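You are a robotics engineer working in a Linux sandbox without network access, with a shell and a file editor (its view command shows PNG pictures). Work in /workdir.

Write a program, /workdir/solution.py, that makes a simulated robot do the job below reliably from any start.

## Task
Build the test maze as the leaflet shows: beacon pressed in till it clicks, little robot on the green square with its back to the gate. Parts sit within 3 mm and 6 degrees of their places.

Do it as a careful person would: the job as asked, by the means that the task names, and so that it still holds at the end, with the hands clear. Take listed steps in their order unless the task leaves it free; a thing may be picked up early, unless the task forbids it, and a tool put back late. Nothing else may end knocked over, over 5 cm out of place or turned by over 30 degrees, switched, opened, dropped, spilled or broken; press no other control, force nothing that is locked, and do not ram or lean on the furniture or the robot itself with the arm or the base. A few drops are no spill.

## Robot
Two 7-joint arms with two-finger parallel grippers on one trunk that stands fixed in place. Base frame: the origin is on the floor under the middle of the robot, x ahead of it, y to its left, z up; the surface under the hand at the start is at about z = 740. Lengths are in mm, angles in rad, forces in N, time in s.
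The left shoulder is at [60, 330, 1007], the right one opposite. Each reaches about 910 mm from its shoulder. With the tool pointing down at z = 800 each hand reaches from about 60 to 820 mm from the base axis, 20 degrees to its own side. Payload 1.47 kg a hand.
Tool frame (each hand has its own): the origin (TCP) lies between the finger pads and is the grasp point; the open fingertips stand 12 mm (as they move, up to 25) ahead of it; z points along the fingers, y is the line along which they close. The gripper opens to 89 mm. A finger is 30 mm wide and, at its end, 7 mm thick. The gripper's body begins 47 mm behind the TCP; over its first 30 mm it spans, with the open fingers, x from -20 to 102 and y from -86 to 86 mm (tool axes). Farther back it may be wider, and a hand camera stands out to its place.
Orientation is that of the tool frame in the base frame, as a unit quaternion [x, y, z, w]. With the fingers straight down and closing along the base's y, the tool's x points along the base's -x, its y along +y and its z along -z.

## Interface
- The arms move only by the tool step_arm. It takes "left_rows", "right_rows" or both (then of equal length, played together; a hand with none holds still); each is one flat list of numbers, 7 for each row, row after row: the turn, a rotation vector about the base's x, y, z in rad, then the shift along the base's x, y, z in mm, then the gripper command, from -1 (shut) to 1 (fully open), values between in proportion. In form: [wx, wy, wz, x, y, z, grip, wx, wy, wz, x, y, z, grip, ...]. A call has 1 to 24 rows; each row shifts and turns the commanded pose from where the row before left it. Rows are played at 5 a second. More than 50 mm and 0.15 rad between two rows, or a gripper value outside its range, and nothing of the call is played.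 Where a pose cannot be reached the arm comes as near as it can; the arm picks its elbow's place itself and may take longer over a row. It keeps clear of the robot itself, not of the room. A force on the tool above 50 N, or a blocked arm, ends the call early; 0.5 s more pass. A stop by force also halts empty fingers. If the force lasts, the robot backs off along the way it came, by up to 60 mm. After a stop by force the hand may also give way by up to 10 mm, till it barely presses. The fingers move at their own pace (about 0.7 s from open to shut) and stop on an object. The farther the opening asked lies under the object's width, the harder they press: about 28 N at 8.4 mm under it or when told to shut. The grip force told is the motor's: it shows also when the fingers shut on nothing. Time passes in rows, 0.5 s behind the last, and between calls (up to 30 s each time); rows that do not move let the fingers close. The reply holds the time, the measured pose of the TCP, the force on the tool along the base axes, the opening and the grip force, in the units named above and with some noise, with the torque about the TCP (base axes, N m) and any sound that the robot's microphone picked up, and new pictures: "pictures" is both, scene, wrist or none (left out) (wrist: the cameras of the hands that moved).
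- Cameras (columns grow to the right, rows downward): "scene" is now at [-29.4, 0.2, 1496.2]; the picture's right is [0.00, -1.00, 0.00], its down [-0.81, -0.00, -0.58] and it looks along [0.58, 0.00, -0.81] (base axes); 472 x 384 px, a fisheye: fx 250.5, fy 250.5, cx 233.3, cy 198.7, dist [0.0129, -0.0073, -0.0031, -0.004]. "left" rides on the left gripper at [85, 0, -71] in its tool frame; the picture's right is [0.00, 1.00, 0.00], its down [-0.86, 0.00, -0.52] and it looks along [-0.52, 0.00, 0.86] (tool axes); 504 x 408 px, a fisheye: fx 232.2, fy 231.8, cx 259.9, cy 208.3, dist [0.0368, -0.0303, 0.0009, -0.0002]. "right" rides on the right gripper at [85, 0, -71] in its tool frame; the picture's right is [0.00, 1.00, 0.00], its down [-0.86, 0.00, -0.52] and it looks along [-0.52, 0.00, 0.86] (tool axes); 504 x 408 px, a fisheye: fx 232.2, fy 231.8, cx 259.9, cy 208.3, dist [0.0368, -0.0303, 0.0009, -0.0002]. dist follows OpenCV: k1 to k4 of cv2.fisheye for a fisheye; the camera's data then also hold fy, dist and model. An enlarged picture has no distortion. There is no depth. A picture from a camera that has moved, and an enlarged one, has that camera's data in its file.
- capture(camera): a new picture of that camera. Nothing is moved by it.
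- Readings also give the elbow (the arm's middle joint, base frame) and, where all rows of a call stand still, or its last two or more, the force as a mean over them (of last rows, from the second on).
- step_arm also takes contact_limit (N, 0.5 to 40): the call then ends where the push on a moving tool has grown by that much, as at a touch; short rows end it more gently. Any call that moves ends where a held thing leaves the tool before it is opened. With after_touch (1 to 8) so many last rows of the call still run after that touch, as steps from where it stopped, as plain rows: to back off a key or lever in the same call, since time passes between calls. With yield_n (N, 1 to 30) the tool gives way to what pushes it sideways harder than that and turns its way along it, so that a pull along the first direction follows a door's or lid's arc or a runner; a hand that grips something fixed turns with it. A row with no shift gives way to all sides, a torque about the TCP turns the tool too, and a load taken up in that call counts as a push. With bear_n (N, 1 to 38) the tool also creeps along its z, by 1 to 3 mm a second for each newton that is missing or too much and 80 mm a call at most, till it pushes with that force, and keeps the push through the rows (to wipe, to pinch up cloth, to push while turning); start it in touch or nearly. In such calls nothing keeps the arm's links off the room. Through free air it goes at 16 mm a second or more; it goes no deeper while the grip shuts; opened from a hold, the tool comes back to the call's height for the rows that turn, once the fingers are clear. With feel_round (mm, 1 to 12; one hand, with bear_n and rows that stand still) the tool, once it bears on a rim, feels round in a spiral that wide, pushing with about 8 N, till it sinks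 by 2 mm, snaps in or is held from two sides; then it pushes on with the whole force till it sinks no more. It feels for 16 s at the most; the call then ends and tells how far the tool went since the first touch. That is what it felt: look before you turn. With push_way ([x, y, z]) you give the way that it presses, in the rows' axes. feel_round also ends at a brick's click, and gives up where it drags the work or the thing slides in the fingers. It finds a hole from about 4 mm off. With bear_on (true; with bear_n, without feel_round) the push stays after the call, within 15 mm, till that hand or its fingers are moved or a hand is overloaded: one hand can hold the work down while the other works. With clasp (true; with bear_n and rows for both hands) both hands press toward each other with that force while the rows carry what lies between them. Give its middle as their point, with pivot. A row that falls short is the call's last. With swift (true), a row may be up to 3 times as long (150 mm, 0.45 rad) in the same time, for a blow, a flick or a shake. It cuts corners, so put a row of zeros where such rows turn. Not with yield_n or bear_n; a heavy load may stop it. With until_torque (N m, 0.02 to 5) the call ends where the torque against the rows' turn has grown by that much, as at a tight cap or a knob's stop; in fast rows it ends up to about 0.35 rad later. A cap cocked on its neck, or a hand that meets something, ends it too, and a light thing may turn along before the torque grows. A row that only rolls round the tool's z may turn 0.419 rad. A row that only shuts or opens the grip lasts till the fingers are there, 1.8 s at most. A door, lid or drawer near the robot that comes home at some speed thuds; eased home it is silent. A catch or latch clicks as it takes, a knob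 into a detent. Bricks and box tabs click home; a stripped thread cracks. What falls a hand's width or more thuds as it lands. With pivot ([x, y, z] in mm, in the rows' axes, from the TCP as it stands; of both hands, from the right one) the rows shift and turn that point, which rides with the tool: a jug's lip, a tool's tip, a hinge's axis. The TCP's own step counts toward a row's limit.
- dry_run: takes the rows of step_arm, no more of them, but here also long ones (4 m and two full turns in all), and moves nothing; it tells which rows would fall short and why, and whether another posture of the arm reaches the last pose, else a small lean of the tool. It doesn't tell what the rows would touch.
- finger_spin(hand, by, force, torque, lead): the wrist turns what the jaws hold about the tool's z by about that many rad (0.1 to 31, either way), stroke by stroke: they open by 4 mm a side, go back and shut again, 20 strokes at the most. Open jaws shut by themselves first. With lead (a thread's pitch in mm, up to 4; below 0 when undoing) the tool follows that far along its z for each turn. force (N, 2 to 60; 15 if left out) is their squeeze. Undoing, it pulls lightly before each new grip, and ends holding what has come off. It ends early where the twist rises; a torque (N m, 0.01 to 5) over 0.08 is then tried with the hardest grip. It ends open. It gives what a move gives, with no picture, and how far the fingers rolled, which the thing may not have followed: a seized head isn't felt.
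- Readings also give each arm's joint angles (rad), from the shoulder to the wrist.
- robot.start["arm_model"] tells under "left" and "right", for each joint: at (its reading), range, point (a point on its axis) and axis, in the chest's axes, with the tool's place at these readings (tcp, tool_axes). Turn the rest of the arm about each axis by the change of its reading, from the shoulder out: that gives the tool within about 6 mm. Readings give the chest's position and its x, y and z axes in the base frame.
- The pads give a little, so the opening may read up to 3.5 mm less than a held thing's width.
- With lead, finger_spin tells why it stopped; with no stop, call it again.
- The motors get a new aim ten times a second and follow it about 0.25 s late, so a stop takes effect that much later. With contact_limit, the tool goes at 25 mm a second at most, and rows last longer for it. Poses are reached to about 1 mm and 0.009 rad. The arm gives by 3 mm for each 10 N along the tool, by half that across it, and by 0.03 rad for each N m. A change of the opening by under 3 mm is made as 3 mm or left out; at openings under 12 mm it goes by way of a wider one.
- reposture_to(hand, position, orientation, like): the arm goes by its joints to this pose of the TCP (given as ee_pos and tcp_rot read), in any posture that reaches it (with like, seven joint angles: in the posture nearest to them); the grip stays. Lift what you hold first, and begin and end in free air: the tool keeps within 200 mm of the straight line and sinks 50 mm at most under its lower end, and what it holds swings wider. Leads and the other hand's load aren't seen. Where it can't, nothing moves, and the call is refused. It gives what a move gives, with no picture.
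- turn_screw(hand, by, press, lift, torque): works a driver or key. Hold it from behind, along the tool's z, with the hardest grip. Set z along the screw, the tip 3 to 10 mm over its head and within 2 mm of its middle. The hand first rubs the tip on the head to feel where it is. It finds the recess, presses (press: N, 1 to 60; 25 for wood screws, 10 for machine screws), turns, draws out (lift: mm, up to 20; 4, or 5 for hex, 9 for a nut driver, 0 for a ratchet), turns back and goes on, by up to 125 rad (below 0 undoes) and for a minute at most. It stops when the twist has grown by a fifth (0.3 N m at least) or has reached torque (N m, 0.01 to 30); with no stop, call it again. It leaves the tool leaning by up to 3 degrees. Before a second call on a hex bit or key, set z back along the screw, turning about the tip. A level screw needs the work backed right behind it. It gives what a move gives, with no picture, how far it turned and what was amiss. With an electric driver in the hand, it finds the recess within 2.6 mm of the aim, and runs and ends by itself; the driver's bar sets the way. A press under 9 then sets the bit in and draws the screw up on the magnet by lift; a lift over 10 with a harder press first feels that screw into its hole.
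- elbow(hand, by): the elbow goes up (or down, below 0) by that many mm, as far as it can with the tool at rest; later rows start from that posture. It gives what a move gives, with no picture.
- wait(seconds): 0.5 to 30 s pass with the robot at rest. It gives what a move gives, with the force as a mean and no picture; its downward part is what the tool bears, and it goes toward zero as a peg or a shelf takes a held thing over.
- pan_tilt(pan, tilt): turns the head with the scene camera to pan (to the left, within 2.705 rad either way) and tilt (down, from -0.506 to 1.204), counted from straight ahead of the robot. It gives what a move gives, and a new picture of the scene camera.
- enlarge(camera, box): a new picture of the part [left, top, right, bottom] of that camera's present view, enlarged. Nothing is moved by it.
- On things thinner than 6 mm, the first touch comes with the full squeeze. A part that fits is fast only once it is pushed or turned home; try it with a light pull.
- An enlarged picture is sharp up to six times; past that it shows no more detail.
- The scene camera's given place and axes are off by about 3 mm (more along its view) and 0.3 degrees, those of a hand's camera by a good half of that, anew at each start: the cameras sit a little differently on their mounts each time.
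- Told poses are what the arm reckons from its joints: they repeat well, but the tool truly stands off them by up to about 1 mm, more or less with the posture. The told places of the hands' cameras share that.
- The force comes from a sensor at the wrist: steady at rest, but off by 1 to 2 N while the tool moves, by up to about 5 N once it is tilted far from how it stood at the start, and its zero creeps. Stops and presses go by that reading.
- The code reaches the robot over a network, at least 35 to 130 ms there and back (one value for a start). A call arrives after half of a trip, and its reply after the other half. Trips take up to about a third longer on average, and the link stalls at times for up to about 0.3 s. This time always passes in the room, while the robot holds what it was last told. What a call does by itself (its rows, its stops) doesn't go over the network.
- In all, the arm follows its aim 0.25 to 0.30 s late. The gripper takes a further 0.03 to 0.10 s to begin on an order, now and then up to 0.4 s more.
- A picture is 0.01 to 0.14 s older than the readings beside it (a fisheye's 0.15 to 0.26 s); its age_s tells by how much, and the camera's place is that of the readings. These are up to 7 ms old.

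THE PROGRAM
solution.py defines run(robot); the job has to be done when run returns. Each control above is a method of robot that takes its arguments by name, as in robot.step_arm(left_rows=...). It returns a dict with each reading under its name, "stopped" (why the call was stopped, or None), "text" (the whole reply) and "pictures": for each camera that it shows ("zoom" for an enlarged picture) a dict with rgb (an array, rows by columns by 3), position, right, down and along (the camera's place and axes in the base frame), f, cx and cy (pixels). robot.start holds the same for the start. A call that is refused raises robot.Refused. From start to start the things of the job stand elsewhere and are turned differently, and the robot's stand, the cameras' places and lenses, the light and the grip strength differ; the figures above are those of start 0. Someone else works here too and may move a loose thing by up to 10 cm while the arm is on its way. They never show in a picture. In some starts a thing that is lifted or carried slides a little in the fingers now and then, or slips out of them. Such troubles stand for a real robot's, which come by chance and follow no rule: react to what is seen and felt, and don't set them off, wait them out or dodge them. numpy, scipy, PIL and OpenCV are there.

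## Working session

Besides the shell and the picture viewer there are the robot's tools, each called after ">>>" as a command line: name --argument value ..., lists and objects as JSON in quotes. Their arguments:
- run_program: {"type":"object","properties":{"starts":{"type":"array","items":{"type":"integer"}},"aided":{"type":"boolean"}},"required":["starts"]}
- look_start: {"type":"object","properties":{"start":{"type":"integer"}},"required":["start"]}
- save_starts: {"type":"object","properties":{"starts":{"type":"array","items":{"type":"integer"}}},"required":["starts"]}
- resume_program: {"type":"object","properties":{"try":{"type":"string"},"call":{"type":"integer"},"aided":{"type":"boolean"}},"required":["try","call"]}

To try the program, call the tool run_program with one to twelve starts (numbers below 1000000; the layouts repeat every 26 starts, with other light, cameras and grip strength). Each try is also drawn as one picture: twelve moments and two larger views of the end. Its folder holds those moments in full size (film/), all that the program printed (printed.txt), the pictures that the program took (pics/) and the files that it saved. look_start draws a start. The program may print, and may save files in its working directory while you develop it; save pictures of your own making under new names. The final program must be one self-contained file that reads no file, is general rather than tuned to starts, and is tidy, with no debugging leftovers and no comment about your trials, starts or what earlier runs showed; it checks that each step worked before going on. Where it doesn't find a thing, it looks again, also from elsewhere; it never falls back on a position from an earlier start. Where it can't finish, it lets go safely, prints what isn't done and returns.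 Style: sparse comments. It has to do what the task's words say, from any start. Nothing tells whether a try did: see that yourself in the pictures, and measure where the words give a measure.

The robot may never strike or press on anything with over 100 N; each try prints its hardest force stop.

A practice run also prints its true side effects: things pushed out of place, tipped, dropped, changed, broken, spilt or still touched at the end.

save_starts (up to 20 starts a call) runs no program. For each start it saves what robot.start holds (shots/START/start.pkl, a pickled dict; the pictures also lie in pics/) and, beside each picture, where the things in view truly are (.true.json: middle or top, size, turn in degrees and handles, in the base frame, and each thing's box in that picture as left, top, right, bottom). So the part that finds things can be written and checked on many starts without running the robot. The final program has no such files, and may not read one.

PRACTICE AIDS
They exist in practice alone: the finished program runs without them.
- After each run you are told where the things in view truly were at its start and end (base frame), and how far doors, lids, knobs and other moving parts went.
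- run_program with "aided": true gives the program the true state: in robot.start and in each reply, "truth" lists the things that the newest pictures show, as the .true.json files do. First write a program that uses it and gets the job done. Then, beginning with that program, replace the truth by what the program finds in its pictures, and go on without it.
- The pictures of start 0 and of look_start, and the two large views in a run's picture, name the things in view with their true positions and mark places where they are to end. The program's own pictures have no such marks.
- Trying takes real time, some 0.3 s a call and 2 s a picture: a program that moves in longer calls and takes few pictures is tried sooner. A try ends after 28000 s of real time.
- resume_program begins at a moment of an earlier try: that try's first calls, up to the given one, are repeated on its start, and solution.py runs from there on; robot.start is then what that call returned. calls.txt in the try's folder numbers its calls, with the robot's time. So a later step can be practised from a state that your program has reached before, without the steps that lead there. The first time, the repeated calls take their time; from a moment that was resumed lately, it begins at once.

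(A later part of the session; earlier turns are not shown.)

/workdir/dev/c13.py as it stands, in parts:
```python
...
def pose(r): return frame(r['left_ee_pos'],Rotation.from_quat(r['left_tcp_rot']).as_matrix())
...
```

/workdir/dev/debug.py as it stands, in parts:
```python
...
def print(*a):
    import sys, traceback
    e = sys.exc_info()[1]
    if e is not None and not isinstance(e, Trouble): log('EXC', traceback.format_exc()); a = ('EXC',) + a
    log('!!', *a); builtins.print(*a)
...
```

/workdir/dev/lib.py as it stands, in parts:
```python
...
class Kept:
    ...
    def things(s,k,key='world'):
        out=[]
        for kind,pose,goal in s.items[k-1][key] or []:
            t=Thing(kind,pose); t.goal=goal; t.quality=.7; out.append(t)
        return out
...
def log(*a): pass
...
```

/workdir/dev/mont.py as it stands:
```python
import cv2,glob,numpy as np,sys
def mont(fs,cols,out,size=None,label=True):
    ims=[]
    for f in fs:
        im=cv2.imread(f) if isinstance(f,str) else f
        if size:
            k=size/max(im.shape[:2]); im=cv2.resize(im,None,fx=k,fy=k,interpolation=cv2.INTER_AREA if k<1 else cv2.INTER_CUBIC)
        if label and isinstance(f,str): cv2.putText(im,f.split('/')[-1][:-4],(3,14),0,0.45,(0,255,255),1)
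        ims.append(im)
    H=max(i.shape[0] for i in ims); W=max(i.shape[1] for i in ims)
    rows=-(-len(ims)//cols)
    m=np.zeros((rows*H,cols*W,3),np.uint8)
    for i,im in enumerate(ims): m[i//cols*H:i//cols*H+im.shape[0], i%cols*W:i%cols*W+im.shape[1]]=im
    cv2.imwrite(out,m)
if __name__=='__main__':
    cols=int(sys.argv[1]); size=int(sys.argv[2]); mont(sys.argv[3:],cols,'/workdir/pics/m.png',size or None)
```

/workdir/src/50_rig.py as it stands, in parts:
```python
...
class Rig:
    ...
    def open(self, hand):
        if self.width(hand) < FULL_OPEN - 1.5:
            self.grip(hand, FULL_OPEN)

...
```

>>> run_program --starts '[130,131,132,133,134,135,136,137,138,139,140,141]' --aided true

```text
start 130: the program ran to its end; ended at 909 s after 577 calls; force stops 0; side effects: none; picture: runs/038_start130/film.png
truly, at the start (base frame, mm): maze post middle [413.0, 236.0, 763.0], turned 91.0 degrees; maze post middle [562.0, 420.0, 763.0], turned -31.0 degrees; maze post middle [638.0, 397.0, 763.0], turned -11.0 degrees; maze post middle [707.0, 224.0, 763.0], turned 160.0 degrees; maze post middle [746.0, 238.0, 763.0], turned -23.0 degrees; maze post middle [439.0, 303.0, 763.0], turned 137.0 degrees; maze wall middle [389.0, -220.0, 758.0], turned 60.0 degrees; maze wall middle [698.0, -238.0, 763.0], turned -59.0 degrees; maze wall middle [874.0, -180.0, 758.0], turned 118.0 degrees; maze wall middle [480.0, -211.0, 758.0], turned 35.0 degrees; maze wall middle [376.0, -325.0, 758.0], turned 87.0 degrees; maze wall middle [786.0, -277.0, 758.0], turned -78.0 degrees; green gate middle [464.0, -304.0, 758.0], turned -93.0 degrees; little robot middle [530.0, 497.0, 766.0], turned 47.0 degrees; beacon middle [435.0,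 416.0, 752.0], turned -176.0 degrees; post holder middle [600.0, 300.0, 748.0], turned -90.0 degrees
truly, at the end (base frame, mm): maze post middle [574.0, -84.0, 768.0], turned 0.0 degrees; maze post middle [574.0, 84.0, 768.0], turned 0.0 degrees; maze post middle [658.0, 84.0, 768.0], turned 0.0 degrees; maze post middle [658.0, -84.0, 768.0], turned 180.0 degrees; maze post middle [658.0, 0.0, 768.0], turned 0.0 degrees; maze post middle [574.0, 0.0, 768.0], turned -180.0 degrees; maze wall middle [659.0, 42.0, 773.0], turned 90.0 degrees; maze wall middle [658.0, 126.0, 773.0], turned 90.0 degrees; maze wall middle [617.0, 0.0, 773.0], turned -1.0 degrees; maze wall middle [533.0, 84.0, 773.0], turned 0.0 degrees; maze wall middle [658.0, -126.0, 773.0], turned -90.0 degrees; maze wall middle [575.0, -41.0, 773.0], turned -90.0 degrees; green gate middle [490.0, 126.0, 773.0], turned 90.0 degrees; little robot middle [533.0, 125.0, 781.0], turned -90.0 degrees; beacon middle [700.0, 126.0, 781.0], turned -148.0 degrees
The wall slipped out.
The wall slipped out.
real 1474 cpu 88 calls 578 clock 909

start 131: the program ran to its end; ended at 935 s after 587 calls; force stops 0; side effects: none; picture: runs/038_start131/film.png
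truly, at the start (base frame, mm): maze post middle [748.0, 246.0, 763.0], turned 142.0 degrees; maze post middle [675.0, 217.0, 763.0], turned 169.0 degrees; maze post middle [642.0, 451.0, 763.0], turned 90.0 degrees; maze post middle [447.0, 315.0, 763.0], turned -40.0 degrees; maze post middle [555.0, 427.0, 763.0], turned 101.0 degrees; maze post middle [600.0, 421.0, 763.0], turned 86.0 degrees; maze wall middle [418.0, 63.0, 758.0], turned -100.0 degrees; maze wall middle [367.0, -252.0, 758.0], turned -115.0 degrees; maze wall middle [552.0, -223.0, 758.0], turned 159.0 degrees; maze wall middle [721.0, -432.0, 758.0], turned 73.0 degrees; maze wall middle [895.0, -265.0, 758.0], turned -113.0 degrees; maze wall middle [748.0, -223.0, 762.0], turned 74.0 degrees; green gate middle [534.0, -372.0, 745.0], turned -175.0 degrees; little robot middle [401.0, 368.0, 766.0], turned -82.0 degrees; beacon middle [557.0, 203.0, 752.0], turned 88.0 degrees; post holder middle [600.0, 300.0, 748.0], turned -90.0 degrees
truly, at the end (base frame, mm): maze post middle [574.0, -84.0, 768.0], turned 180.0 degrees; maze post middle [658.0, -84.0, 768.0], turned -180.0 degrees; maze post middle [574.0, 84.0, 768.0], turned 90.0 degrees; maze post middle [658.0, 0.0, 768.0], turned 90.0 degrees; maze post middle [658.0, 84.0, 768.0], turned 90.0 degrees; maze post middle [574.0, 0.0, 768.0], turned 90.0 degrees; maze wall middle [658.0, 126.0, 773.0], turned -90.0 degrees; maze wall middle [617.0, 0.0, 773.0], turned -1.0 degrees; maze wall middle [659.0, 43.0, 773.0], turned -90.0 degrees; maze wall middle [659.0, -126.0, 773.0], turned -90.0 degrees; maze wall middle [575.0, -42.0, 773.0], turned -90.0 degrees; maze wall middle [532.0, 84.0, 773.0], turned 0.0 degrees;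 green gate middle [490.0, 126.0, 773.0], turned 90.0 degrees; little robot middle [533.0, 126.0, 781.0], turned -90.0 degrees; beacon middle [700.0, 126.0, 781.0], turned -170.0 degrees
real 1506 cpu 78 calls 588 clock 935

start 132: the program ran to its end; ended at 998 s after 593 calls; force stops 0; side effects: none; picture: runs/038_start132/film.png
truly, at the start (base frame, mm): maze post middle [547.0, 422.0, 763.0], turned 140.0 degrees; maze post middle [655.0, 450.0, 763.0], turned -129.0 degrees; maze post middle [589.0, 395.0, 763.0], turned 64.0 degrees; maze post middle [396.0, 38.0, 763.0], turned -135.0 degrees; maze post middle [608.0, 214.0, 763.0], turned -92.0 degrees; maze post middle [502.0, 425.0, 763.0], turned 134.0 degrees; maze wall middle [439.0, -296.0, 745.0], turned -62.0 degrees; maze wall middle [536.0, -439.0, 758.0], turned -132.0 degrees; maze wall middle [868.0, -225.0, 758.0], turned 136.0 degrees; maze wall middle [368.0, -129.0, 758.0], turned 113.0 degrees; maze wall middle [488.0, -227.0, 758.0], turned 1.0 degrees; maze wall middle [632.0, -384.0, 758.0], turned 170.0 degrees; green gate middle [711.0, -221.0, 758.0], turned -8.0 degrees; little robot middle [338.0, 115.0, 766.0], turned 171.0 degrees; beacon middle [762.0, 351.0, 752.0], turned 24.0 degrees; post holder middle [600.0, 300.0, 748.0], turned -90.0 degrees
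truly, at the end (base frame, mm): maze post middle [574.0, 0.0, 768.0], turned 90.0 degrees; maze post middle [574.0, 84.0, 768.0], turned 180.0 degrees; maze post middle [658.0, 0.0, 768.0], turned 0.0 degrees; maze post middle [658.0, -84.0, 768.0], turned 180.0 degrees; maze post middle [574.0, -84.0, 768.0], turned 0.0 degrees; maze post middle [658.0, 84.0, 768.0], turned 90.0 degrees; maze wall middle [575.0, -42.0, 773.0], turned -90.0 degrees; maze wall middle [658.0, -126.0, 773.0], turned -90.0 degrees; maze wall middle [617.0, 0.0, 773.0], turned -180.0 degrees; maze wall middle [659.0, 126.0, 773.0], turned 90.0 degrees; maze wall middle [659.0, 42.0, 773.0], turned 90.0 degrees; maze wall middle [532.0, 85.0, 773.0], turned -180.0 degrees; green gate middle [490.0, 126.0, 773.0], turned 90.0 degrees; little robot middle [534.0, 126.0, 781.0], turned -90.0 degrees; beacon middle [700.0, 126.0, 781.0], turned -153.0 degrees
real 1541 cpu 98 calls 594 clock 998

start 133: the program ran to its end; ended at 1209 s after 738 calls; force stops 0; side effects: none; picture: runs/038_start133/film.png
truly, at the start (base frame, mm): maze post middle [585.0, 247.0, 763.0], turned -76.0 degrees; maze post middle [691.0, 444.0, 763.0], turned -9.0 degrees; maze post middle [545.0, 497.0, 763.0], turned 54.0 degrees; maze post middle [623.0, 264.0, 763.0], turned 31.0 degrees; maze post middle [738.0, 437.0, 763.0], turned -45.0 degrees; maze post middle [469.0, 328.0, 763.0], turned 43.0 degrees; maze wall middle [416.0, -232.0, 758.0], turned -91.0 degrees; maze wall middle [519.0, -380.0, 758.0], turned 51.0 degrees; maze wall middle [637.0, -313.0, 763.0], turned -138.0 degrees; maze wall middle [584.0, -154.0, 758.0], turned 4.0 degrees; maze wall middle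 [893.0, -223.0, 758.0], turned -63.0 degrees; maze wall middle [817.0, -212.0, 764.0], turned 5.0 degrees; green gate middle [413.0, -53.0, 758.0], turned -124.0 degrees; little robot middle [422.0, 149.0, 766.0], turned 167.0 degrees; beacon middle [500.0, 109.0, 752.0], turned 73.0 degrees
truly, at the end (base frame, mm): maze post middle [708.0, -34.0, 768.0], turned 0.0 degrees; maze post middle [708.0, 134.0, 768.0], turned 0.0 degrees; maze post middle [624.0, 134.0, 768.0], turned 0.0 degrees; maze post middle [624.0, -34.0, 768.0], turned 90.0 degrees; maze post middle [624.0, 50.0, 768.0], turned -90.0 degrees; maze post middle [708.0, 50.0, 768.0], turned -90.0 degrees; maze wall middle [709.0, 91.0, 773.0], turned -90.0 degrees; maze wall middle [667.0, 49.0, 773.0], turned 180.0 degrees; maze wall middle [625.0, 8.0, 773.0], turned -90.0 degrees; maze wall middle [709.0, 176.0, 773.0], turned 90.0 degrees; maze wall middle [708.0, -76.0, 773.0], turned 90.0 degrees; maze wall middle [583.0, 134.0, 773.0], turned 0.0 degrees; green gate middle [540.0, 176.0, 773.0], turned -90.0 degrees; little robot middle [584.0, 176.0, 781.0], turned -90.0 degrees; beacon middle [750.0, 176.0, 781.0], turned -157.0 degrees
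The post slipped out.
The wall slipped out.
The arm refuses the way.
real 1840 cpu 119 calls 739 clock 1209

start 134: the program ran to its end; ended at 909 s after 540 calls; force stops 0; side effects: none; picture: runs/038_start134/film.png
truly, at the start (base frame, mm): maze post middle [452.0, 195.0, 763.0], turned 55.0 degrees; maze post middle [581.0, 174.0, 748.0], turned -129.0 degrees; maze post middle [698.0, 172.0, 763.0], turned 147.0 degrees; maze post middle [778.0, 123.0, 763.0], turned -138.0 degrees; maze post middle [788.0, -30.0, 763.0], turned 47.0 degrees; maze post middle [316.0, 286.0, 763.0], turned -76.0 degrees; maze wall middle [445.0, -269.0, 758.0], turned 60.0 degrees; maze wall middle [722.0, -271.0, 758.0], turned -166.0 degrees; maze wall middle [442.0, -84.0, 758.0], turned -45.0 degrees; maze wall middle [550.0, -449.0, 758.0], turned -136.0 degrees; maze wall middle [611.0, -459.0, 758.0], turned 84.0 degrees; maze wall middle [540.0, -283.0, 763.0], turned -56.0 degrees; green gate middle [366.0, -343.0, 758.0], turned 143.0 degrees; little robot middle [658.0, 444.0, 766.0], turned 144.0 degrees; beacon middle [779.0, 49.0, 752.0], turned -83.0 degrees; post holder middle [600.0, 250.0, 748.0], turned -90.0 degrees
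truly, at the end (base frame, mm): maze post middle [658.0, 34.0, 768.0], turned 91.0 degrees; maze post middle [574.0, -50.0, 768.0], turned 2.0 degrees; maze post middle [658.0, -50.0, 768.0], turned 90.0 degrees; maze post middle [574.0, -134.0, 768.0], turned 90.0 degrees; maze post middle [658.0, -134.0, 768.0], turned 90.0 degrees; maze post middle [574.0, 34.0, 768.0], turned -90.0 degrees; maze wall middle [533.0, 34.0, 773.0], turned 1.0 degrees; maze wall middle [659.0, -8.0, 773.0], turned -90.0 degrees; maze wall middle [658.0, 76.0, 773.0], turned -90.0 degrees; maze wall middle [575.0, -92.0, 773.0], turned -90.0 degrees; maze wall middle [658.0, -176.0, 773.0], turned -90.0 degrees; maze wall middle [617.0, -49.0, 773.0], turned 0.0 degrees; green gate middle [490.0, 76.0, 773.0], turned 90.0 degrees; little robot middle [533.0, 77.0, 781.0], turned -90.0 degrees; beacon middle [700.0, 76.0, 781.0], turned -158.0 degrees
real 1450 cpu 77 calls 541 clock 909

start 135: the program ran to its end; ended at 892 s after 563 calls; force stops 0; side effects: none; picture: runs/038_start135/film.png
truly, at the start (base frame, mm): maze post middle [696.0, 392.0, 763.0], turned 35.0 degrees; maze post middle [460.0, 404.0, 763.0], turned -139.0 degrees; maze post middle [765.0, 254.0, 763.0], turned 154.0 degrees; maze post middle [397.0, 54.0, 763.0], turned 81.0 degrees; maze post middle [771.0, 152.0, 763.0], turned 75.0 degrees; maze post middle [776.0, -65.0, 763.0], turned 81.0 degrees; maze wall middle [386.0, -121.0, 758.0], turned 13.0 degrees; maze wall middle [520.0, -251.0, 765.0], turned 80.0 degrees; maze wall middle [447.0, -300.0, 762.0], turned -35.0 degrees; maze wall middle [793.0, -310.0, 745.0], turned 63.0 degrees; maze wall middle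 [678.0, -214.0, 758.0], turned -168.0 degrees; maze wall middle [529.0, -410.0, 758.0], turned -117.0 degrees; green gate middle [610.0, -366.0, 763.0], turned 78.0 degrees; little robot middle [567.0, 479.0, 766.0], turned 18.0 degrees; beacon middle [420.0, 149.0, 752.0], turned 71.0 degrees; wall holder middle [615.0, -300.0, 747.0], turned -90.0 degrees
truly, at the end (base frame, mm): maze post middle [658.0, 84.0, 768.0], turned 0.0 degrees; maze post middle [574.0, 84.0, 768.0], turned 180.0 degrees; maze post middle [574.0, 0.0, 768.0], turned 90.0 degrees; maze post middle [574.0, -84.0, 768.0], turned -180.0 degrees; maze post middle [658.0, 0.0, 768.0], turned 90.0 degrees; maze wall middle [658.0, 126.0, 773.0], turned 90.0 degrees; maze wall middle [659.0, 42.0, 773.0], turned 90.0 degrees; maze wall middle [617.0, 0.0, 773.0], turned -180.0 degrees; maze wall middle [575.0, -42.0, 773.0], turned -90.0 degrees; maze wall middle [532.0, 84.0, 773.0], turned 180.0 degrees; maze wall middle [659.0, -126.0, 773.0], turned -90.0 degrees; green gate middle [490.0, 126.0, 773.0], turned -90.0 degrees; little robot middle [533.0, 125.0, 781.0], turned -90.0 degrees; beacon middle [700.0, 126.0, 781.0], turned -121.0 degrees
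real 1491 cpu 83 calls 564 clock 892

start 136: the program ran to its end; ended at 812 s after 503 calls; force stops 0; side effects: none; picture: runs/038_start136/film.png
truly, at the start (base frame, mm): maze post middle [477.0, 379.0, 763.0], turned -88.0 degrees; maze post middle [561.0, 311.0, 748.0], turned -16.0 degrees; maze post middle [729.0, 344.0, 763.0], turned -134.0 degrees; maze post middle [569.0, 530.0, 763.0], turned 99.0 degrees; maze post middle [717.0, 298.0, 763.0], turned 80.0 degrees; maze post middle [527.0, 502.0, 763.0], turned 78.0 degrees; maze wall middle [537.0, -134.0, 758.0], turned 1.0 degrees; maze wall middle [724.0, -320.0, 758.0], turned -17.0 degrees; maze wall middle [611.0, -316.0, 758.0], turned -32.0 degrees; maze wall middle [358.0, 29.0, 758.0], turned -20.0 degrees; maze wall middle [853.0, -232.0, 758.0], turned 85.0 degrees; maze wall middle [797.0, -265.0, 758.0], turned -114.0 degrees; green gate middle [416.0, -160.0, 758.0], turned 0.0 degrees; little robot middle [700.0, 568.0, 766.0], turned -45.0 degrees; beacon middle [397.0, 303.0, 752.0], turned -28.0 degrees; wall holder middle [615.0, -200.0, 747.0], turned -90.0 degrees
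truly, at the end (base frame, mm): maze post middle [574.0, 100.0, 768.0], turned -90.0 degrees; maze post middle [574.0, 16.0, 768.0], turned 180.0 degrees; maze post middle [658.0, 100.0, 768.0], turned -90.0 degrees; maze post middle [574.0, 184.0, 768.0], turned 90.0 degrees; maze post middle [658.0, 184.0, 768.0], turned 90.0 degrees; maze wall middle [533.0, 184.0, 773.0], turned 0.0 degrees; maze wall middle [658.0, -26.0, 773.0], turned 90.0 degrees; maze wall middle [574.0, 58.0, 773.0], turned 91.0 degrees; maze wall middle [658.0, 226.0, 773.0], turned 90.0 degrees; maze wall middle [616.0, 100.0, 773.0], turned 180.0 degrees; maze wall middle [659.0, 143.0, 773.0], turned -90.0 degrees; green gate middle [490.0, 226.0, 773.0], turned -90.0 degrees; little robot middle [534.0, 226.0, 781.0], turned -90.0 degrees; beacon middle [700.0, 226.0, 781.0], turned 91.0 degrees
real 1398 cpu 73 calls 504 clock 812

start 137: the program ran to its end; ended at 1011 s after 629 calls; force stops 0; side effects: none; picture: runs/038_start137/film.png
truly, at the start (base frame, mm): maze post middle [553.0, 448.0, 763.0], turned 9.0 degrees; maze post middle [702.0, 546.0, 763.0], turned -108.0 degrees; maze post middle [701.0, 268.0, 763.0], turned -66.0 degrees; maze post middle [740.0, 467.0, 763.0], turned -23.0 degrees; maze post middle [640.0, 457.0, 763.0], turned 139.0 degrees; maze post middle [781.0, -52.0, 763.0], turned 88.0 degrees; maze wall middle [470.0, -317.0, 745.0], turned 170.0 degrees; maze wall middle [414.0, 65.0, 758.0], turned 26.0 degrees; maze wall middle [835.0, -159.0, 758.0], turned -95.0 degrees; maze wall middle [396.0, -124.0, 758.0], turned -45.0 degrees; maze wall middle [898.0, -238.0, 758.0], turned -114.0 degrees; maze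 wall middle [568.0, -380.0, 758.0], turned -70.0 degrees; green gate middle [616.0, -175.0, 765.0], turned -83.0 degrees; little robot middle [790.0, 406.0, 766.0], turned 173.0 degrees; beacon middle [377.0, 257.0, 752.0], turned 92.0 degrees; post holder middle [600.0, 350.0, 748.0], turned -90.0 degrees
truly, at the end (base frame, mm): maze post middle [658.0, 50.0, 768.0], turned 0.0 degrees; maze post middle [574.0, -34.0, 768.0], turned 0.0 degrees; maze post middle [658.0, 134.0, 768.0], turned 0.0 degrees; maze post middle [574.0, 50.0, 768.0], turned 90.0 degrees; maze post middle [658.0, -34.0, 768.0], turned 90.0 degrees; maze wall middle [658.0, -76.0, 773.0], turned 90.0 degrees; maze wall middle [659.0, 176.0, 773.0], turned 90.0 degrees; maze wall middle [617.0, 50.0, 773.0], turned 0.0 degrees; maze wall middle [533.0, 134.0, 773.0], turned 1.0 degrees; maze wall middle [575.0, 8.0, 773.0], turned 90.0 degrees; maze wall middle [659.0, 92.0, 773.0], turned -90.0 degrees; green gate middle [490.0, 176.0, 773.0], turned -90.0 degrees; little robot middle [533.0, 177.0, 781.0], turned -90.0 degrees; beacon middle [700.0, 176.0, 781.0], turned -113.0 degrees
The post slipped out.
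The gate sits badly in the hand.
real 1635 cpu 97 calls 630 clock 1011

start 138: the program ran to its end; ended at 954 s after 570 calls; force stops 0; side effects: none; picture: runs/038_start138/film.png
truly, at the start (base frame, mm): maze post middle [577.0, 467.0, 763.0], turned 73.0 degrees; maze post middle [622.0, 217.0, 763.0], turned 28.0 degrees; maze post middle [407.0, -20.0, 763.0], turned 45.0 degrees; maze post middle [428.0, 356.0, 763.0], turned -85.0 degrees; maze post middle [427.0, 175.0, 763.0], turned -16.0 degrees; maze post middle [510.0, 513.0, 763.0], turned -2.0 degrees; maze wall middle [351.0, -146.0, 758.0], turned 17.0 degrees; maze wall middle [672.0, -438.0, 758.0], turned 90.0 degrees; maze wall middle [534.0, -370.0, 745.0], turned -170.0 degrees; maze wall middle [780.0, -168.0, 758.0], turned 109.0 degrees; maze wall middle [811.0, -281.0, 758.0], turned -1.0 degrees; maze wall middle [527.0, -403.0, 758.0], turned 4.0 degrees; green gate middle [374.0, -352.0, 758.0], turned 143.0 degrees; little robot middle [354.0, 144.0, 766.0], turned 17.0 degrees; beacon middle [658.0, 0.0, 781.0], turned 60.0 degrees; post holder middle [600.0, 300.0, 748.0], turned -90.0 degrees
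truly, at the end (base frame, mm): maze post middle [574.0, 84.0, 768.0], turned 90.0 degrees; maze post middle [658.0, 0.0, 768.0], turned 90.0 degrees; maze post middle [658.0, -84.0, 768.0], turned 0.0 degrees; maze post middle [658.0, 84.0, 768.0], turned -180.0 degrees; maze post middle [574.0, -84.0, 768.0], turned -90.0 degrees; maze post middle [574.0, 0.0, 768.0], turned 0.0 degrees; maze wall middle [659.0, 126.0, 773.0], turned 90.0 degrees; maze wall middle [658.0, -126.0, 773.0], turned -90.0 degrees; maze wall middle [617.0, 0.0, 773.0], turned 180.0 degrees; maze wall middle [574.0, -42.0, 773.0], turned 90.0 degrees; maze wall middle [659.0, 42.0, 773.0], turned 90.0 degrees; maze wall middle [532.0, 84.0, 773.0], turned 0.0 degrees; green gate middle [490.0, 126.0, 773.0], turned 90.0 degrees; little robot middle [533.0, 127.0, 781.0], turned -90.0 degrees; beacon middle [700.0, 126.0, 781.0], turned 106.0 degrees
The post slipped out.
real 1578 cpu 80 calls 571 clock 954

start 139: the program ran to its end; ended at 839 s after 515 calls; force stops 0; side effects: none; picture: runs/038_start139/film.png
truly, at the start (base frame, mm): maze post middle [376.0, 324.0, 763.0], turned 68.0 degrees; maze post middle [396.0, 21.0, 763.0], turned -17.0 degrees; maze post middle [407.0, 170.0, 763.0], turned 24.0 degrees; maze post middle [769.0, 302.0, 763.0], turned -112.0 degrees; maze post middle [471.0, 317.0, 763.0], turned 159.0 degrees; maze post middle [532.0, 347.0, 763.0], turned 18.0 degrees; maze wall middle [336.0, -390.0, 758.0], turned 155.0 degrees; maze wall middle [414.0, -199.0, 758.0], turned -79.0 degrees; maze wall middle [527.0, -429.0, 758.0], turned -137.0 degrees; maze wall middle [770.0, -254.0, 758.0], turned -173.0 degrees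; maze wall middle [647.0, -457.0, 758.0], turned -17.0 degrees; maze wall middle [885.0, -303.0, 758.0], turned -112.0 degrees; green gate middle [440.0, -351.0, 758.0], turned 112.0 degrees; little robot middle [389.0, 252.0, 766.0], turned 176.0 degrees; beacon middle [578.0, 151.0, 752.0], turned -102.0 degrees; post holder middle [600.0, 250.0, 748.0], turned -90.0 degrees
truly, at the end (base frame, mm): maze post middle [658.0, 34.0, 768.0], turned 180.0 degrees; maze post middle [658.0, -134.0, 768.0], turned 180.0 degrees; maze post middle [574.0, -134.0, 768.0], turned 0.0 degrees; maze post middle [658.0, -50.0, 768.0], turned -90.0 degrees; maze post middle [574.0, -50.0, 768.0], turned -180.0 degrees; maze post middle [574.0, 34.0, 768.0], turned 0.0 degrees; maze wall middle [617.0, -50.0, 773.0], turned 0.0 degrees; maze wall middle [658.0, 76.0, 773.0], turned -90.0 degrees; maze wall middle [575.0, -92.0, 773.0], turned -90.0 degrees; maze wall middle [533.0, 34.0, 773.0], turned 0.0 degrees; maze wall middle [658.0, -176.0, 773.0], turned 90.0 degrees; maze wall middle [659.0, -8.0, 773.0], turned -90.0 degrees; green gate middle [490.0, 76.0, 773.0], turned 90.0 degrees; little robot middle [533.0, 76.0, 781.0], turned -90.0 degrees; beacon middle [700.0, 76.0, 781.0], turned -171.0 degrees
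real 1429 cpu 69 calls 516 clock 839

start 140: the program ran to its end; ended at 813 s after 507 calls; force stops 0; side effects: none; picture: runs/038_start140/film.png
truly, at the start (base frame, mm): maze post middle [602.0, 392.0, 763.0], turned 58.0 degrees; maze post middle [532.0, 430.0, 763.0], turned -30.0 degrees; maze post middle [736.0, 245.0, 763.0], turned 23.0 degrees; maze post middle [463.0, 442.0, 763.0], turned 0.0 degrees; maze post middle [419.0, 102.0, 763.0], turned 51.0 degrees; maze post middle [623.0, 206.0, 766.0], turned 52.0 degrees; maze wall middle [543.0, -217.0, 758.0], turned 17.0 degrees; maze wall middle [394.0, -329.0, 758.0], turned 91.0 degrees; maze wall middle [717.0, -210.0, 758.0], turned 6.0 degrees; maze wall middle [394.0, -180.0, 758.0], turned 140.0 degrees; maze wall middle [753.0, -335.0, 766.0], turned -176.0 degrees; maze wall middle [713.0, -408.0, 758.0], turned -163.0 degrees; green gate middle [400.0, -80.0, 758.0], turned -91.0 degrees; little robot middle [654.0, 491.0, 766.0], turned -14.0 degrees; beacon middle [780.0, 160.0, 752.0], turned -94.0 degrees; post holder middle [600.0, 300.0, 748.0], turned -90.0 degrees
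truly, at the end (base frame, mm): maze post middle [574.0, 0.0, 768.0], turned 90.0 degrees; maze post middle [658.0, 84.0, 768.0], turned 0.0 degrees; maze post middle [658.0, 0.0, 768.0], turned 0.0 degrees; maze post middle [574.0, 84.0, 768.0], turned 0.0 degrees; maze post middle [658.0, -84.0, 768.0], turned -90.0 degrees; maze post middle [574.0, -84.0, 768.0], turned 90.0 degrees; maze wall middle [659.0, 42.0, 773.0], turned 90.0 degrees; maze wall middle [617.0, 0.0, 773.0], turned 179.0 degrees; maze wall middle [533.0, 84.0, 773.0], turned 0.0 degrees; maze wall middle [658.0, 126.0, 773.0], turned -90.0 degrees; maze wall middle [574.0, -43.0, 773.0], turned -90.0 degrees; maze wall middle [659.0, -126.0, 773.0], turned -90.0 degrees; green gate middle [490.0, 126.0, 773.0], turned -90.0 degrees; little robot middle [534.0, 125.0, 781.0], turned -90.0 degrees; beacon middle [700.0, 126.0, 781.0], turned -99.0 degrees
real 1326 cpu 69 calls 508 clock 813

start 141: the program ran to its end; ended at 2571 s after 1187 calls; force stops 0; side effects: none; picture: runs/038_start141/film.png
truly, at the start (base frame, mm): maze post middle [569.0, 329.0, 763.0], turned 28.0 degrees; maze post middle [802.0, 150.0, 763.0], turned -149.0 degrees; maze post middle [462.0, 189.0, 763.0], turned 153.0 degrees; maze post middle [443.0, 81.0, 763.0], turned 128.0 degrees; maze post middle [795.0, 197.0, 763.0], turned 173.0 degrees; maze post middle [759.0, 115.0, 763.0], turned 65.0 degrees; maze wall middle [589.0, -325.0, 758.0], turned -23.0 degrees; maze wall middle [691.0, -315.0, 758.0], turned -139.0 degrees; maze wall middle [375.0, -202.0, 758.0], turned -99.0 degrees; maze wall middle [412.0, -451.0, 758.0], turned 6.0 degrees; maze wall middle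 [642.0, -531.0, 758.0], turned 120.0 degrees; maze wall middle [876.0, -440.0, 758.0], turned -118.0 degrees; green gate middle [506.0, -319.0, 745.0], turned 32.0 degrees; little robot middle [375.0, -21.0, 766.0], turned 71.0 degrees; beacon middle [439.0, 233.0, 752.0], turned -171.0 degrees; wall holder middle [615.0, -400.0, 747.0], turned -90.0 degrees
truly, at the end (base frame, mm): maze post middle [574.0, -16.0, 768.0], turned 0.0 degrees; maze post middle [658.0, -100.0, 768.0], turned -180.0 degrees; maze post middle [574.0, -100.0, 768.0], turned 90.0 degrees; maze post middle [658.0, -184.0, 768.0], turned 0.0 degrees; maze post middle [658.0, -16.0, 768.0], turned -180.0 degrees; maze post middle [574.0, -184.0, 768.0], turned 0.0 degrees; maze wall middle [659.0, -58.0, 773.0], turned 90.0 degrees; maze wall middle [532.0, -16.0, 773.0], turned -180.0 degrees; maze wall middle [658.0, 26.0, 773.0], turned -90.0 degrees; maze wall middle [574.0, -142.0, 773.0], turned 91.0 degrees; maze wall middle [658.0, -226.0, 773.0], turned -90.0 degrees; maze wall middle [617.0, -100.0, 773.0], turned 0.0 degrees; green gate middle [375.0, 151.0, 745.0], turned 28.0 degrees; little robot middle [533.0, 26.0, 781.0], turned -90.0 degrees; beacon middle [700.0, 26.0, 781.0], turned -120.0 degrees
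Not in place: 1 x gate.
real 3614 cpu 599 calls 1188 clock 2571
```

```bash
cd /workdir && grep '^MOVE\|^!!' runs/038_start141/debug.txt | cut -c1-170 | awk 'NR>11' | head -40; awk '/MOVE gate/{n++} n==4||n==5' runs/038_start141/debug.txt | cut -c1-170 | head -50
```

```text
MOVE wall at [412, -451, 757] 0 [('right', 10, 0, 0.4)] 506.1
MOVE wall at [643, -531, 756] 0 [('right', 10, 0, 0.3)] 554.0
MOVE wall at [875, -439, 757] 0 [('right', 74, 0, 2.0), ('right', 10, 0, 0.6)] 601.1
MOVE wall at [376, 150, 757] 0 [('right', 10, 0, 0.5)] 647.2
MOVE robot at [375, -22, 765] 0 [('left', 24, 0, 0.5)] 693.1
MOVE robot at [358, -73, 772] 35 [('left', 24, 0, 1.3)] 710.1
MOVE robot at [344, -63, 758] 109 [('right', 30, 0, 3.9)] 719.2
MOVE robot at [346, -64, 765] 0 [('right', 24, 0, 0.8)] 733.4
MOVE gate at [506, -320, 744] 90 [('right', 36, 0, 6.0), ('right', 74, 0, 6.6), ('left', 10, 0, 5.2)] 780.7
MOVE gate at [507, -319, 743] 90 [('right', 36, 0, 5.9), ('right', 74, 0, 6.5), ('left', 10, 0, 5.3)] 797.4
MOVE gate at [506, -320, 744] 90 [('right', 36, 0, 6.3), ('right', 74, 0, 6.4), ('left', 10, 0, 5.0)] 808.8
MOVE gate at [375, 150, 744] 90 [('right', 74, 0, 6.3), ('left', 10, 0, 5.3)] 856.3
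MOVE gate at [375, 150, 744] 90 [('left', 74, 0, 7.3), ('left', 10, 0, 4.9)] 870.0
MOVE gate at [375, 150, 744] 90 [('right', 74, 0, 6.4), ('left', 10, 0, 5.0)] 887.3
MOVE gate at [375, 151, 744] 90 [('left', 74, 0, 7.3), ('left', 10, 0, 4.9)] 906.1
MOVE gate at [375, 150, 744] 90 [('right', 74, 0, 6.4), ('left', 10, 0, 5.2)] 922.6
MOVE gate at [375, 151, 744] 90 [('left', 74, 0, 7.3), ('left', 10, 0, 4.9)] 940.1
MOVE gate at [375, 150, 744] 90 [('right', 74, 0, 6.4), ('left', 10, 0, 5.4)] 957.4
MOVE gate at [375, 151, 744] 90 [('left', 74, 0, 7.3), ('left', 10, 0, 4.9)] 974.3
MOVE gate at [375, 150, 744] 90 [('right', 74, 0, 6.4), ('left', 10, 0, 5.4)] 990.1
MOVE gate at [375, 151, 744] 90 [('left', 74, 0, 7.3), ('left', 10, 0, 4.9)] 1006.1
MOVE gate at [375, 150, 744] 90 [('right', 74, 0, 6.4), ('left', 10, 0, 5.3)] 1022.2
MOVE gate at [375, 151, 744] 90 [('left', 74, 0, 7.3), ('left', 10, 0, 4.9)] 1038.4
MOVE gate at [375, 150, 744] 90 [('right', 74, 0, 6.4), ('left', 10, 0, 5.0)] 1055.6
MOVE gate at [375, 150, 744] 90 [('left', 74, 0, 7.3), ('left', 10, 0, 4.9)] 1071.8
MOVE gate at [375, 150, 744] 90 [('right', 74, 0, 6.4), ('left', 10, 0, 5.5)] 1087.9
MOVE gate at [375, 151, 744] 90 [('left', 74, 0, 7.4), ('right', 10, 0, 5.0)] 1104.0
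MOVE gate at [375, 150, 744] 90 [('right', 74, 0, 6.3), ('left', 10, 0, 5.4)] 1120.8
MOVE gate at [375, 151, 744] 90 [('left', 74, 0, 7.3), ('left', 10, 0, 4.9)] 1142.3
MOVE gate at [375, 150, 744] 90 [('right', 74, 0, 6.3), ('left', 10, 0, 5.5)] 1159.8
MOVE gate at [375, 151, 744] 90 [('left', 74, 0, 7.3), ('left', 10, 0, 4.9)] 1175.4
MOVE gate at [375, 150, 744] 90 [('right', 74, 0, 6.4), ('left', 10, 0, 5.5)] 1191.1
MOVE gate at [375, 150, 744] 90 [('left', 74, 0, 7.3), ('left', 10, 0, 4.9)] 1212.5
MOVE gate at [375, 150, 744] 90 [('right', 74, 0, 6.4), ('left', 10, 0, 5.3)] 1229.9
MOVE gate at [375, 150, 744] 90 [('left', 74, 0, 7.3), ('left', 10, 0, 4.9)] 1252.0
MOVE gate at [375, 150, 744] 90 [('right', 74, 0, 6.4), ('left', 10, 0, 5.3)] 1269.8
MOVE gate at [375, 150, 744] 90 [('left', 74, 0, 7.3), ('left', 10, 0, 4.9)] 1286.0
MOVE gate at [375, 150, 744] 90 [('right', 74, 0, 6.4), ('left', 10, 0, 5.0)] 1305.3
MOVE gate at [375, 151, 744] 90 [('left', 74, 0, 7.4), ('left', 10, 0, 4.9)] 1322.1
MOVE gate at [375, 150, 744] 90 [('right', 74, 0, 6.4), ('left', 10, 0, 5.2)] 1338.4
MOVE gate at [375, 150, 744] 90 [('right', 74, 0, 6.3), ('left', 10, 0, 5.3)] 856.3
   [k171 inspect c526]
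  seen [ 0.1   0.2  -0.42] [ 0.01 -0.02  0.22] 0.84
  descend False [ 0.12 -0.06 -0.18]
   [k173 inspect c529]
MOVE gate at [375, 150, 744] 90 [('left', 74, 0, 7.3), ('left', 10, 0, 4.9)] 870.0
   [k175 inspect c536]
```

```bash
cd /workdir && awk '/MOVE gate/{n++} n>=1&&n<=9' runs/038_start141/debug.txt | grep -v '  board\|  fits' | cut -c1-170 | head -80; awk '/MOVE robot/{n++} n>=1&&n<=4' runs/038_start141/debug.txt | grep -v '  board\|  fits' | cut -c1-170 | head -30
```

```text
MOVE gate at [506, -320, 744] 90 [('right', 36, 0, 6.0), ('right', 74, 0, 6.6), ('left', 10, 0, 5.2)] 780.7
   [k155 inspect c490]
  seen [ 0.48 -0.03 -0.11] [ 0.   -0.01 -1.15] 0.82
  descend False [-0.23 -0.04 -0.28]
   [k157 inspect c493]
  seen [ 0.57  0.55 -1.11] [ 0.86 -0.95 -0.01] 0.84
MOVE gate at [507, -319, 743] 90 [('right', 36, 0, 5.9), ('right', 74, 0, 6.5), ('left', 10, 0, 5.3)] 797.4
   [k159 inspect c497]
MOVE gate at [506, -320, 744] 90 [('right', 36, 0, 6.3), ('right', 74, 0, 6.4), ('left', 10, 0, 5.0)] 808.8
   [k161 inspect c500]
  seen [-0.35  0.1   0.1 ] [ 0.   -0.    0.65] 0.91
  descend False [-0.25  0.19 -0.48]
   [k163 inspect c503]
  seen [-0.23  0.08  0.44] [-0.05  0.05  1.01] 0.88
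  descend False [-0.62  0.26 -0.34]
  grip 36.0 [-0.2 -0.1  0.1]
  carried None 0.8637996390455457 [-0.13  0.02  0.17  0.   -0.1   0.01  0.06]
   [k165 inspect c512]
  load [-0.55  0.02  1.16] [ 0.13 -0.59  0.51] 0.66
   [k166 load c513]
  descend False [-0.35  0.07  0.16]
  load [ 0.04 -0.13 -0.01] [0.06 0.02 0.05] 0.67
   [k167 load c516]
  descend True [-0.19  0.17  5.04]
  release 5.0 45.9
   [k169 inspect c522]
MOVE gate at [375, 150, 744] 90 [('right', 74, 0, 6.3), ('left', 10, 0, 5.3)] 856.3
   [k171 inspect c526]
  seen [ 0.1   0.2  -0.42] [ 0.01 -0.02  0.22] 0.84
  descend False [ 0.12 -0.06 -0.18]
   [k173 inspect c529]
MOVE gate at [375, 150, 744] 90 [('left', 74, 0, 7.3), ('left', 10, 0, 4.9)] 870.0
   [k175 inspect c536]
MOVE gate at [375, 150, 744] 90 [('right', 74, 0, 6.4), ('left', 10, 0, 5.0)] 887.3
   [k177 inspect c543]
MOVE gate at [375, 151, 744] 90 [('left', 74, 0, 7.3), ('left', 10, 0, 4.9)] 906.1
   [k179 inspect c549]
MOVE gate at [375, 150, 744] 90 [('right', 74, 0, 6.4), ('left', 10, 0, 5.2)] 922.6
   [k181 inspect c556]
MOVE gate at [375, 151, 744] 90 [('left', 74, 0, 7.3), ('left', 10, 0, 4.9)] 940.1
   [k183 inspect c563]
MOVE robot at [375, -22, 765] 0 [('left', 24, 0, 0.5)] 693.1
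   [k138 inspect c444]
  seen [ 0.44  0.66 -0.23] [ 0.01 -0.   -0.79] 0.64
  descend False [-0.1  -0.01  0.28]
   [k140 inspect c447]
MOVE robot at [358, -73, 772] 35 [('left', 24, 0, 1.3)] 710.1
   [k142 inspect c452]
MOVE robot at [344, -63, 758] 109 [('right', 30, 0, 3.9)] 719.2
   [k144 inspect c458]
MOVE robot at [346, -64, 765] 0 [('right', 24, 0, 0.8)] 733.4
   [k146 inspect c462]
  seen [ 0.2  -1.52 -0.25] [-0.04 -0.04  0.83] 0.50
  descend False [ 0.    0.02 -0.41]
   [k148 inspect c465]
  seen [ 0.35 -1.46  0.02] [-0.07 -0.14  0.06] 0.54
  descend False [-0.88 -0.31  0.09]
  grip 24.1 [-0.1 -0.4  0.3]
  by joints
  load [0.66 0.   0.93] [-0.06 -0.27  0.05] 0.60
   [k149 load c475]
   [k150 aim c475]
 aim [ -1.36  -0.63 -76.51] [ 0.05 -0.32  0.07]
  descend False [0.03 0.05 0.34]
  load [ 0.01 -0.03  0.05] [0.01 0.09 0.04] 0.69
   [k151 load c479]
   [k152 aim c479]
 aim [ 0.5  -0.19  0.29] [-0.07  0.24  0.06]
 seat 3 [-0.23  0.42 -1.19] [0.  0.1 0.2]
  release 5.0 34.0
   [k153 placed c486]
```

```bash
cd /workdir && export OMP_NUM_THREADS=1 && cat > dev/y3.py <<'EOF'
exec(open('/workdir/dev/lib.py').read())
K=Kept('038_start141')
for k in range(156,190):
    it=K.items[k-1]
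    if it['name'] not in('inspect',): continue
    for t in K.things(k):
        if t.kind=='gate': print(k,it['name'],t.middle,t.pose[:3,2],t.pose[:3,0],'table',K.things(k)[0].pose[2,3]-15,[ (q['centre'],q['yaw'],q['tilt']) for q in K.R.log[it['call']][2].get('truth',[]) if 'gate' in q['name']])
EOF
python3 dev/y3.py; cd runs/038_start141; python3 ../../dev/mont.py 3 500 k171_inspect.jpg k173_inspect.jpg k175_inspect.jpg k177_inspect.jpg k179_inspect.jpg k181_inspect.jpg
```

```text
157 inspect [ 506.65 -319.2   742.72] [-0.53  0.85  0.  ] [0.85 0.53 0.02] table 739.3197399572468 [([506.0, -319.0, 745.0], 32.0, 90)]
159 inspect [ 505.94 -319.76  743.73] [ 0.52 -0.85 -0.  ] [0.85 0.52 0.  ] table 739.3185971643375 [([506.0, -319.0, 745.0], 32.0, 90)]
161 inspect [ 505.76 -319.56  743.83] [ 0.53 -0.85 -0.  ] [0.85 0.53 0.  ] table 739.3173762423436 [([506.0, -319.0, 745.0], 32.0, 90)]
163 inspect [ 505.98 -319.52  744.18] [ 0.53 -0.85  0.  ] [ 0.85  0.53 -0.  ] table 739.3173762423436 [([506.0, -319.0, 745.0], 32.0, 90)]
169 inspect [375.1  150.28 743.98] [ 0.47 -0.88 -0.  ] [ 0.88  0.47 -0.  ] table 739.3173762423436 [([375.0, 151.0, 745.0], 28.0, 90)]
171 inspect [375.26 150.51 743.57] [ 0.47 -0.88 -0.  ] [0.88 0.47 0.  ] table 739.3173762423436 [([375.0, 151.0, 745.0], 28.0, 90)]
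173 inspect [375.19 150.43 743.97] [-0.47  0.88  0.  ] [0.88 0.47 0.  ] table 739.3173762423436 [([375.0, 151.0, 745.0], 28.0, 90)]
175 inspect [375.2  149.97 743.76] [ 0.47 -0.88  0.  ] [0.88 0.47 0.  ] table 739.3168888679919 [([375.0, 151.0, 745.0], 28.0, 90)]
177 inspect [375.44 150.64 743.52] [-0.47  0.88 -0.  ] [0.88 0.47 0.  ] table 739.3168888679919 [([375.0, 151.0, 745.0], 28.0, 90)]
179 inspect [375.15 150.14 743.65] [ 0.47 -0.88 -0.  ] [0.88 0.47 0.  ] table 739.316336438775 [([375.0, 151.0, 745.0], 28.0, 90)]
181 inspect [375.24 150.63 743.53] [-0.47  0.88 -0.  ] [0.88 0.47 0.  ] table 739.316336438775 [([375.0, 151.0, 745.0], 28.0, 90)]
183 inspect [375.15 149.82 743.66] [ 0.47 -0.88 -0.  ] [0.88 0.47 0.  ] table 739.3158160383683 [([375.0, 151.0, 745.0], 28.0, 90)]
185 inspect [375.4  151.04 743.61] [-0.47  0.88 -0.  ] [0.88 0.47 0.  ] table 739.3158160383683 [([375.0, 151.0, 745.0], 28.0, 90)]
187 inspect [375.17 149.99 743.64] [ 0.47 -0.88 -0.  ] [0.88 0.47 0.  ] table 739.3150682294742 [([375.0, 151.0, 745.0], 28.0, 90)]
189 inspect [375.33 150.8  743.55] [-0.47  0.88 -0.  ] [0.88 0.47 0.  ] table 739.3150682294742 [([375.0, 151.0, 745.0], 28.0, 90)]
```

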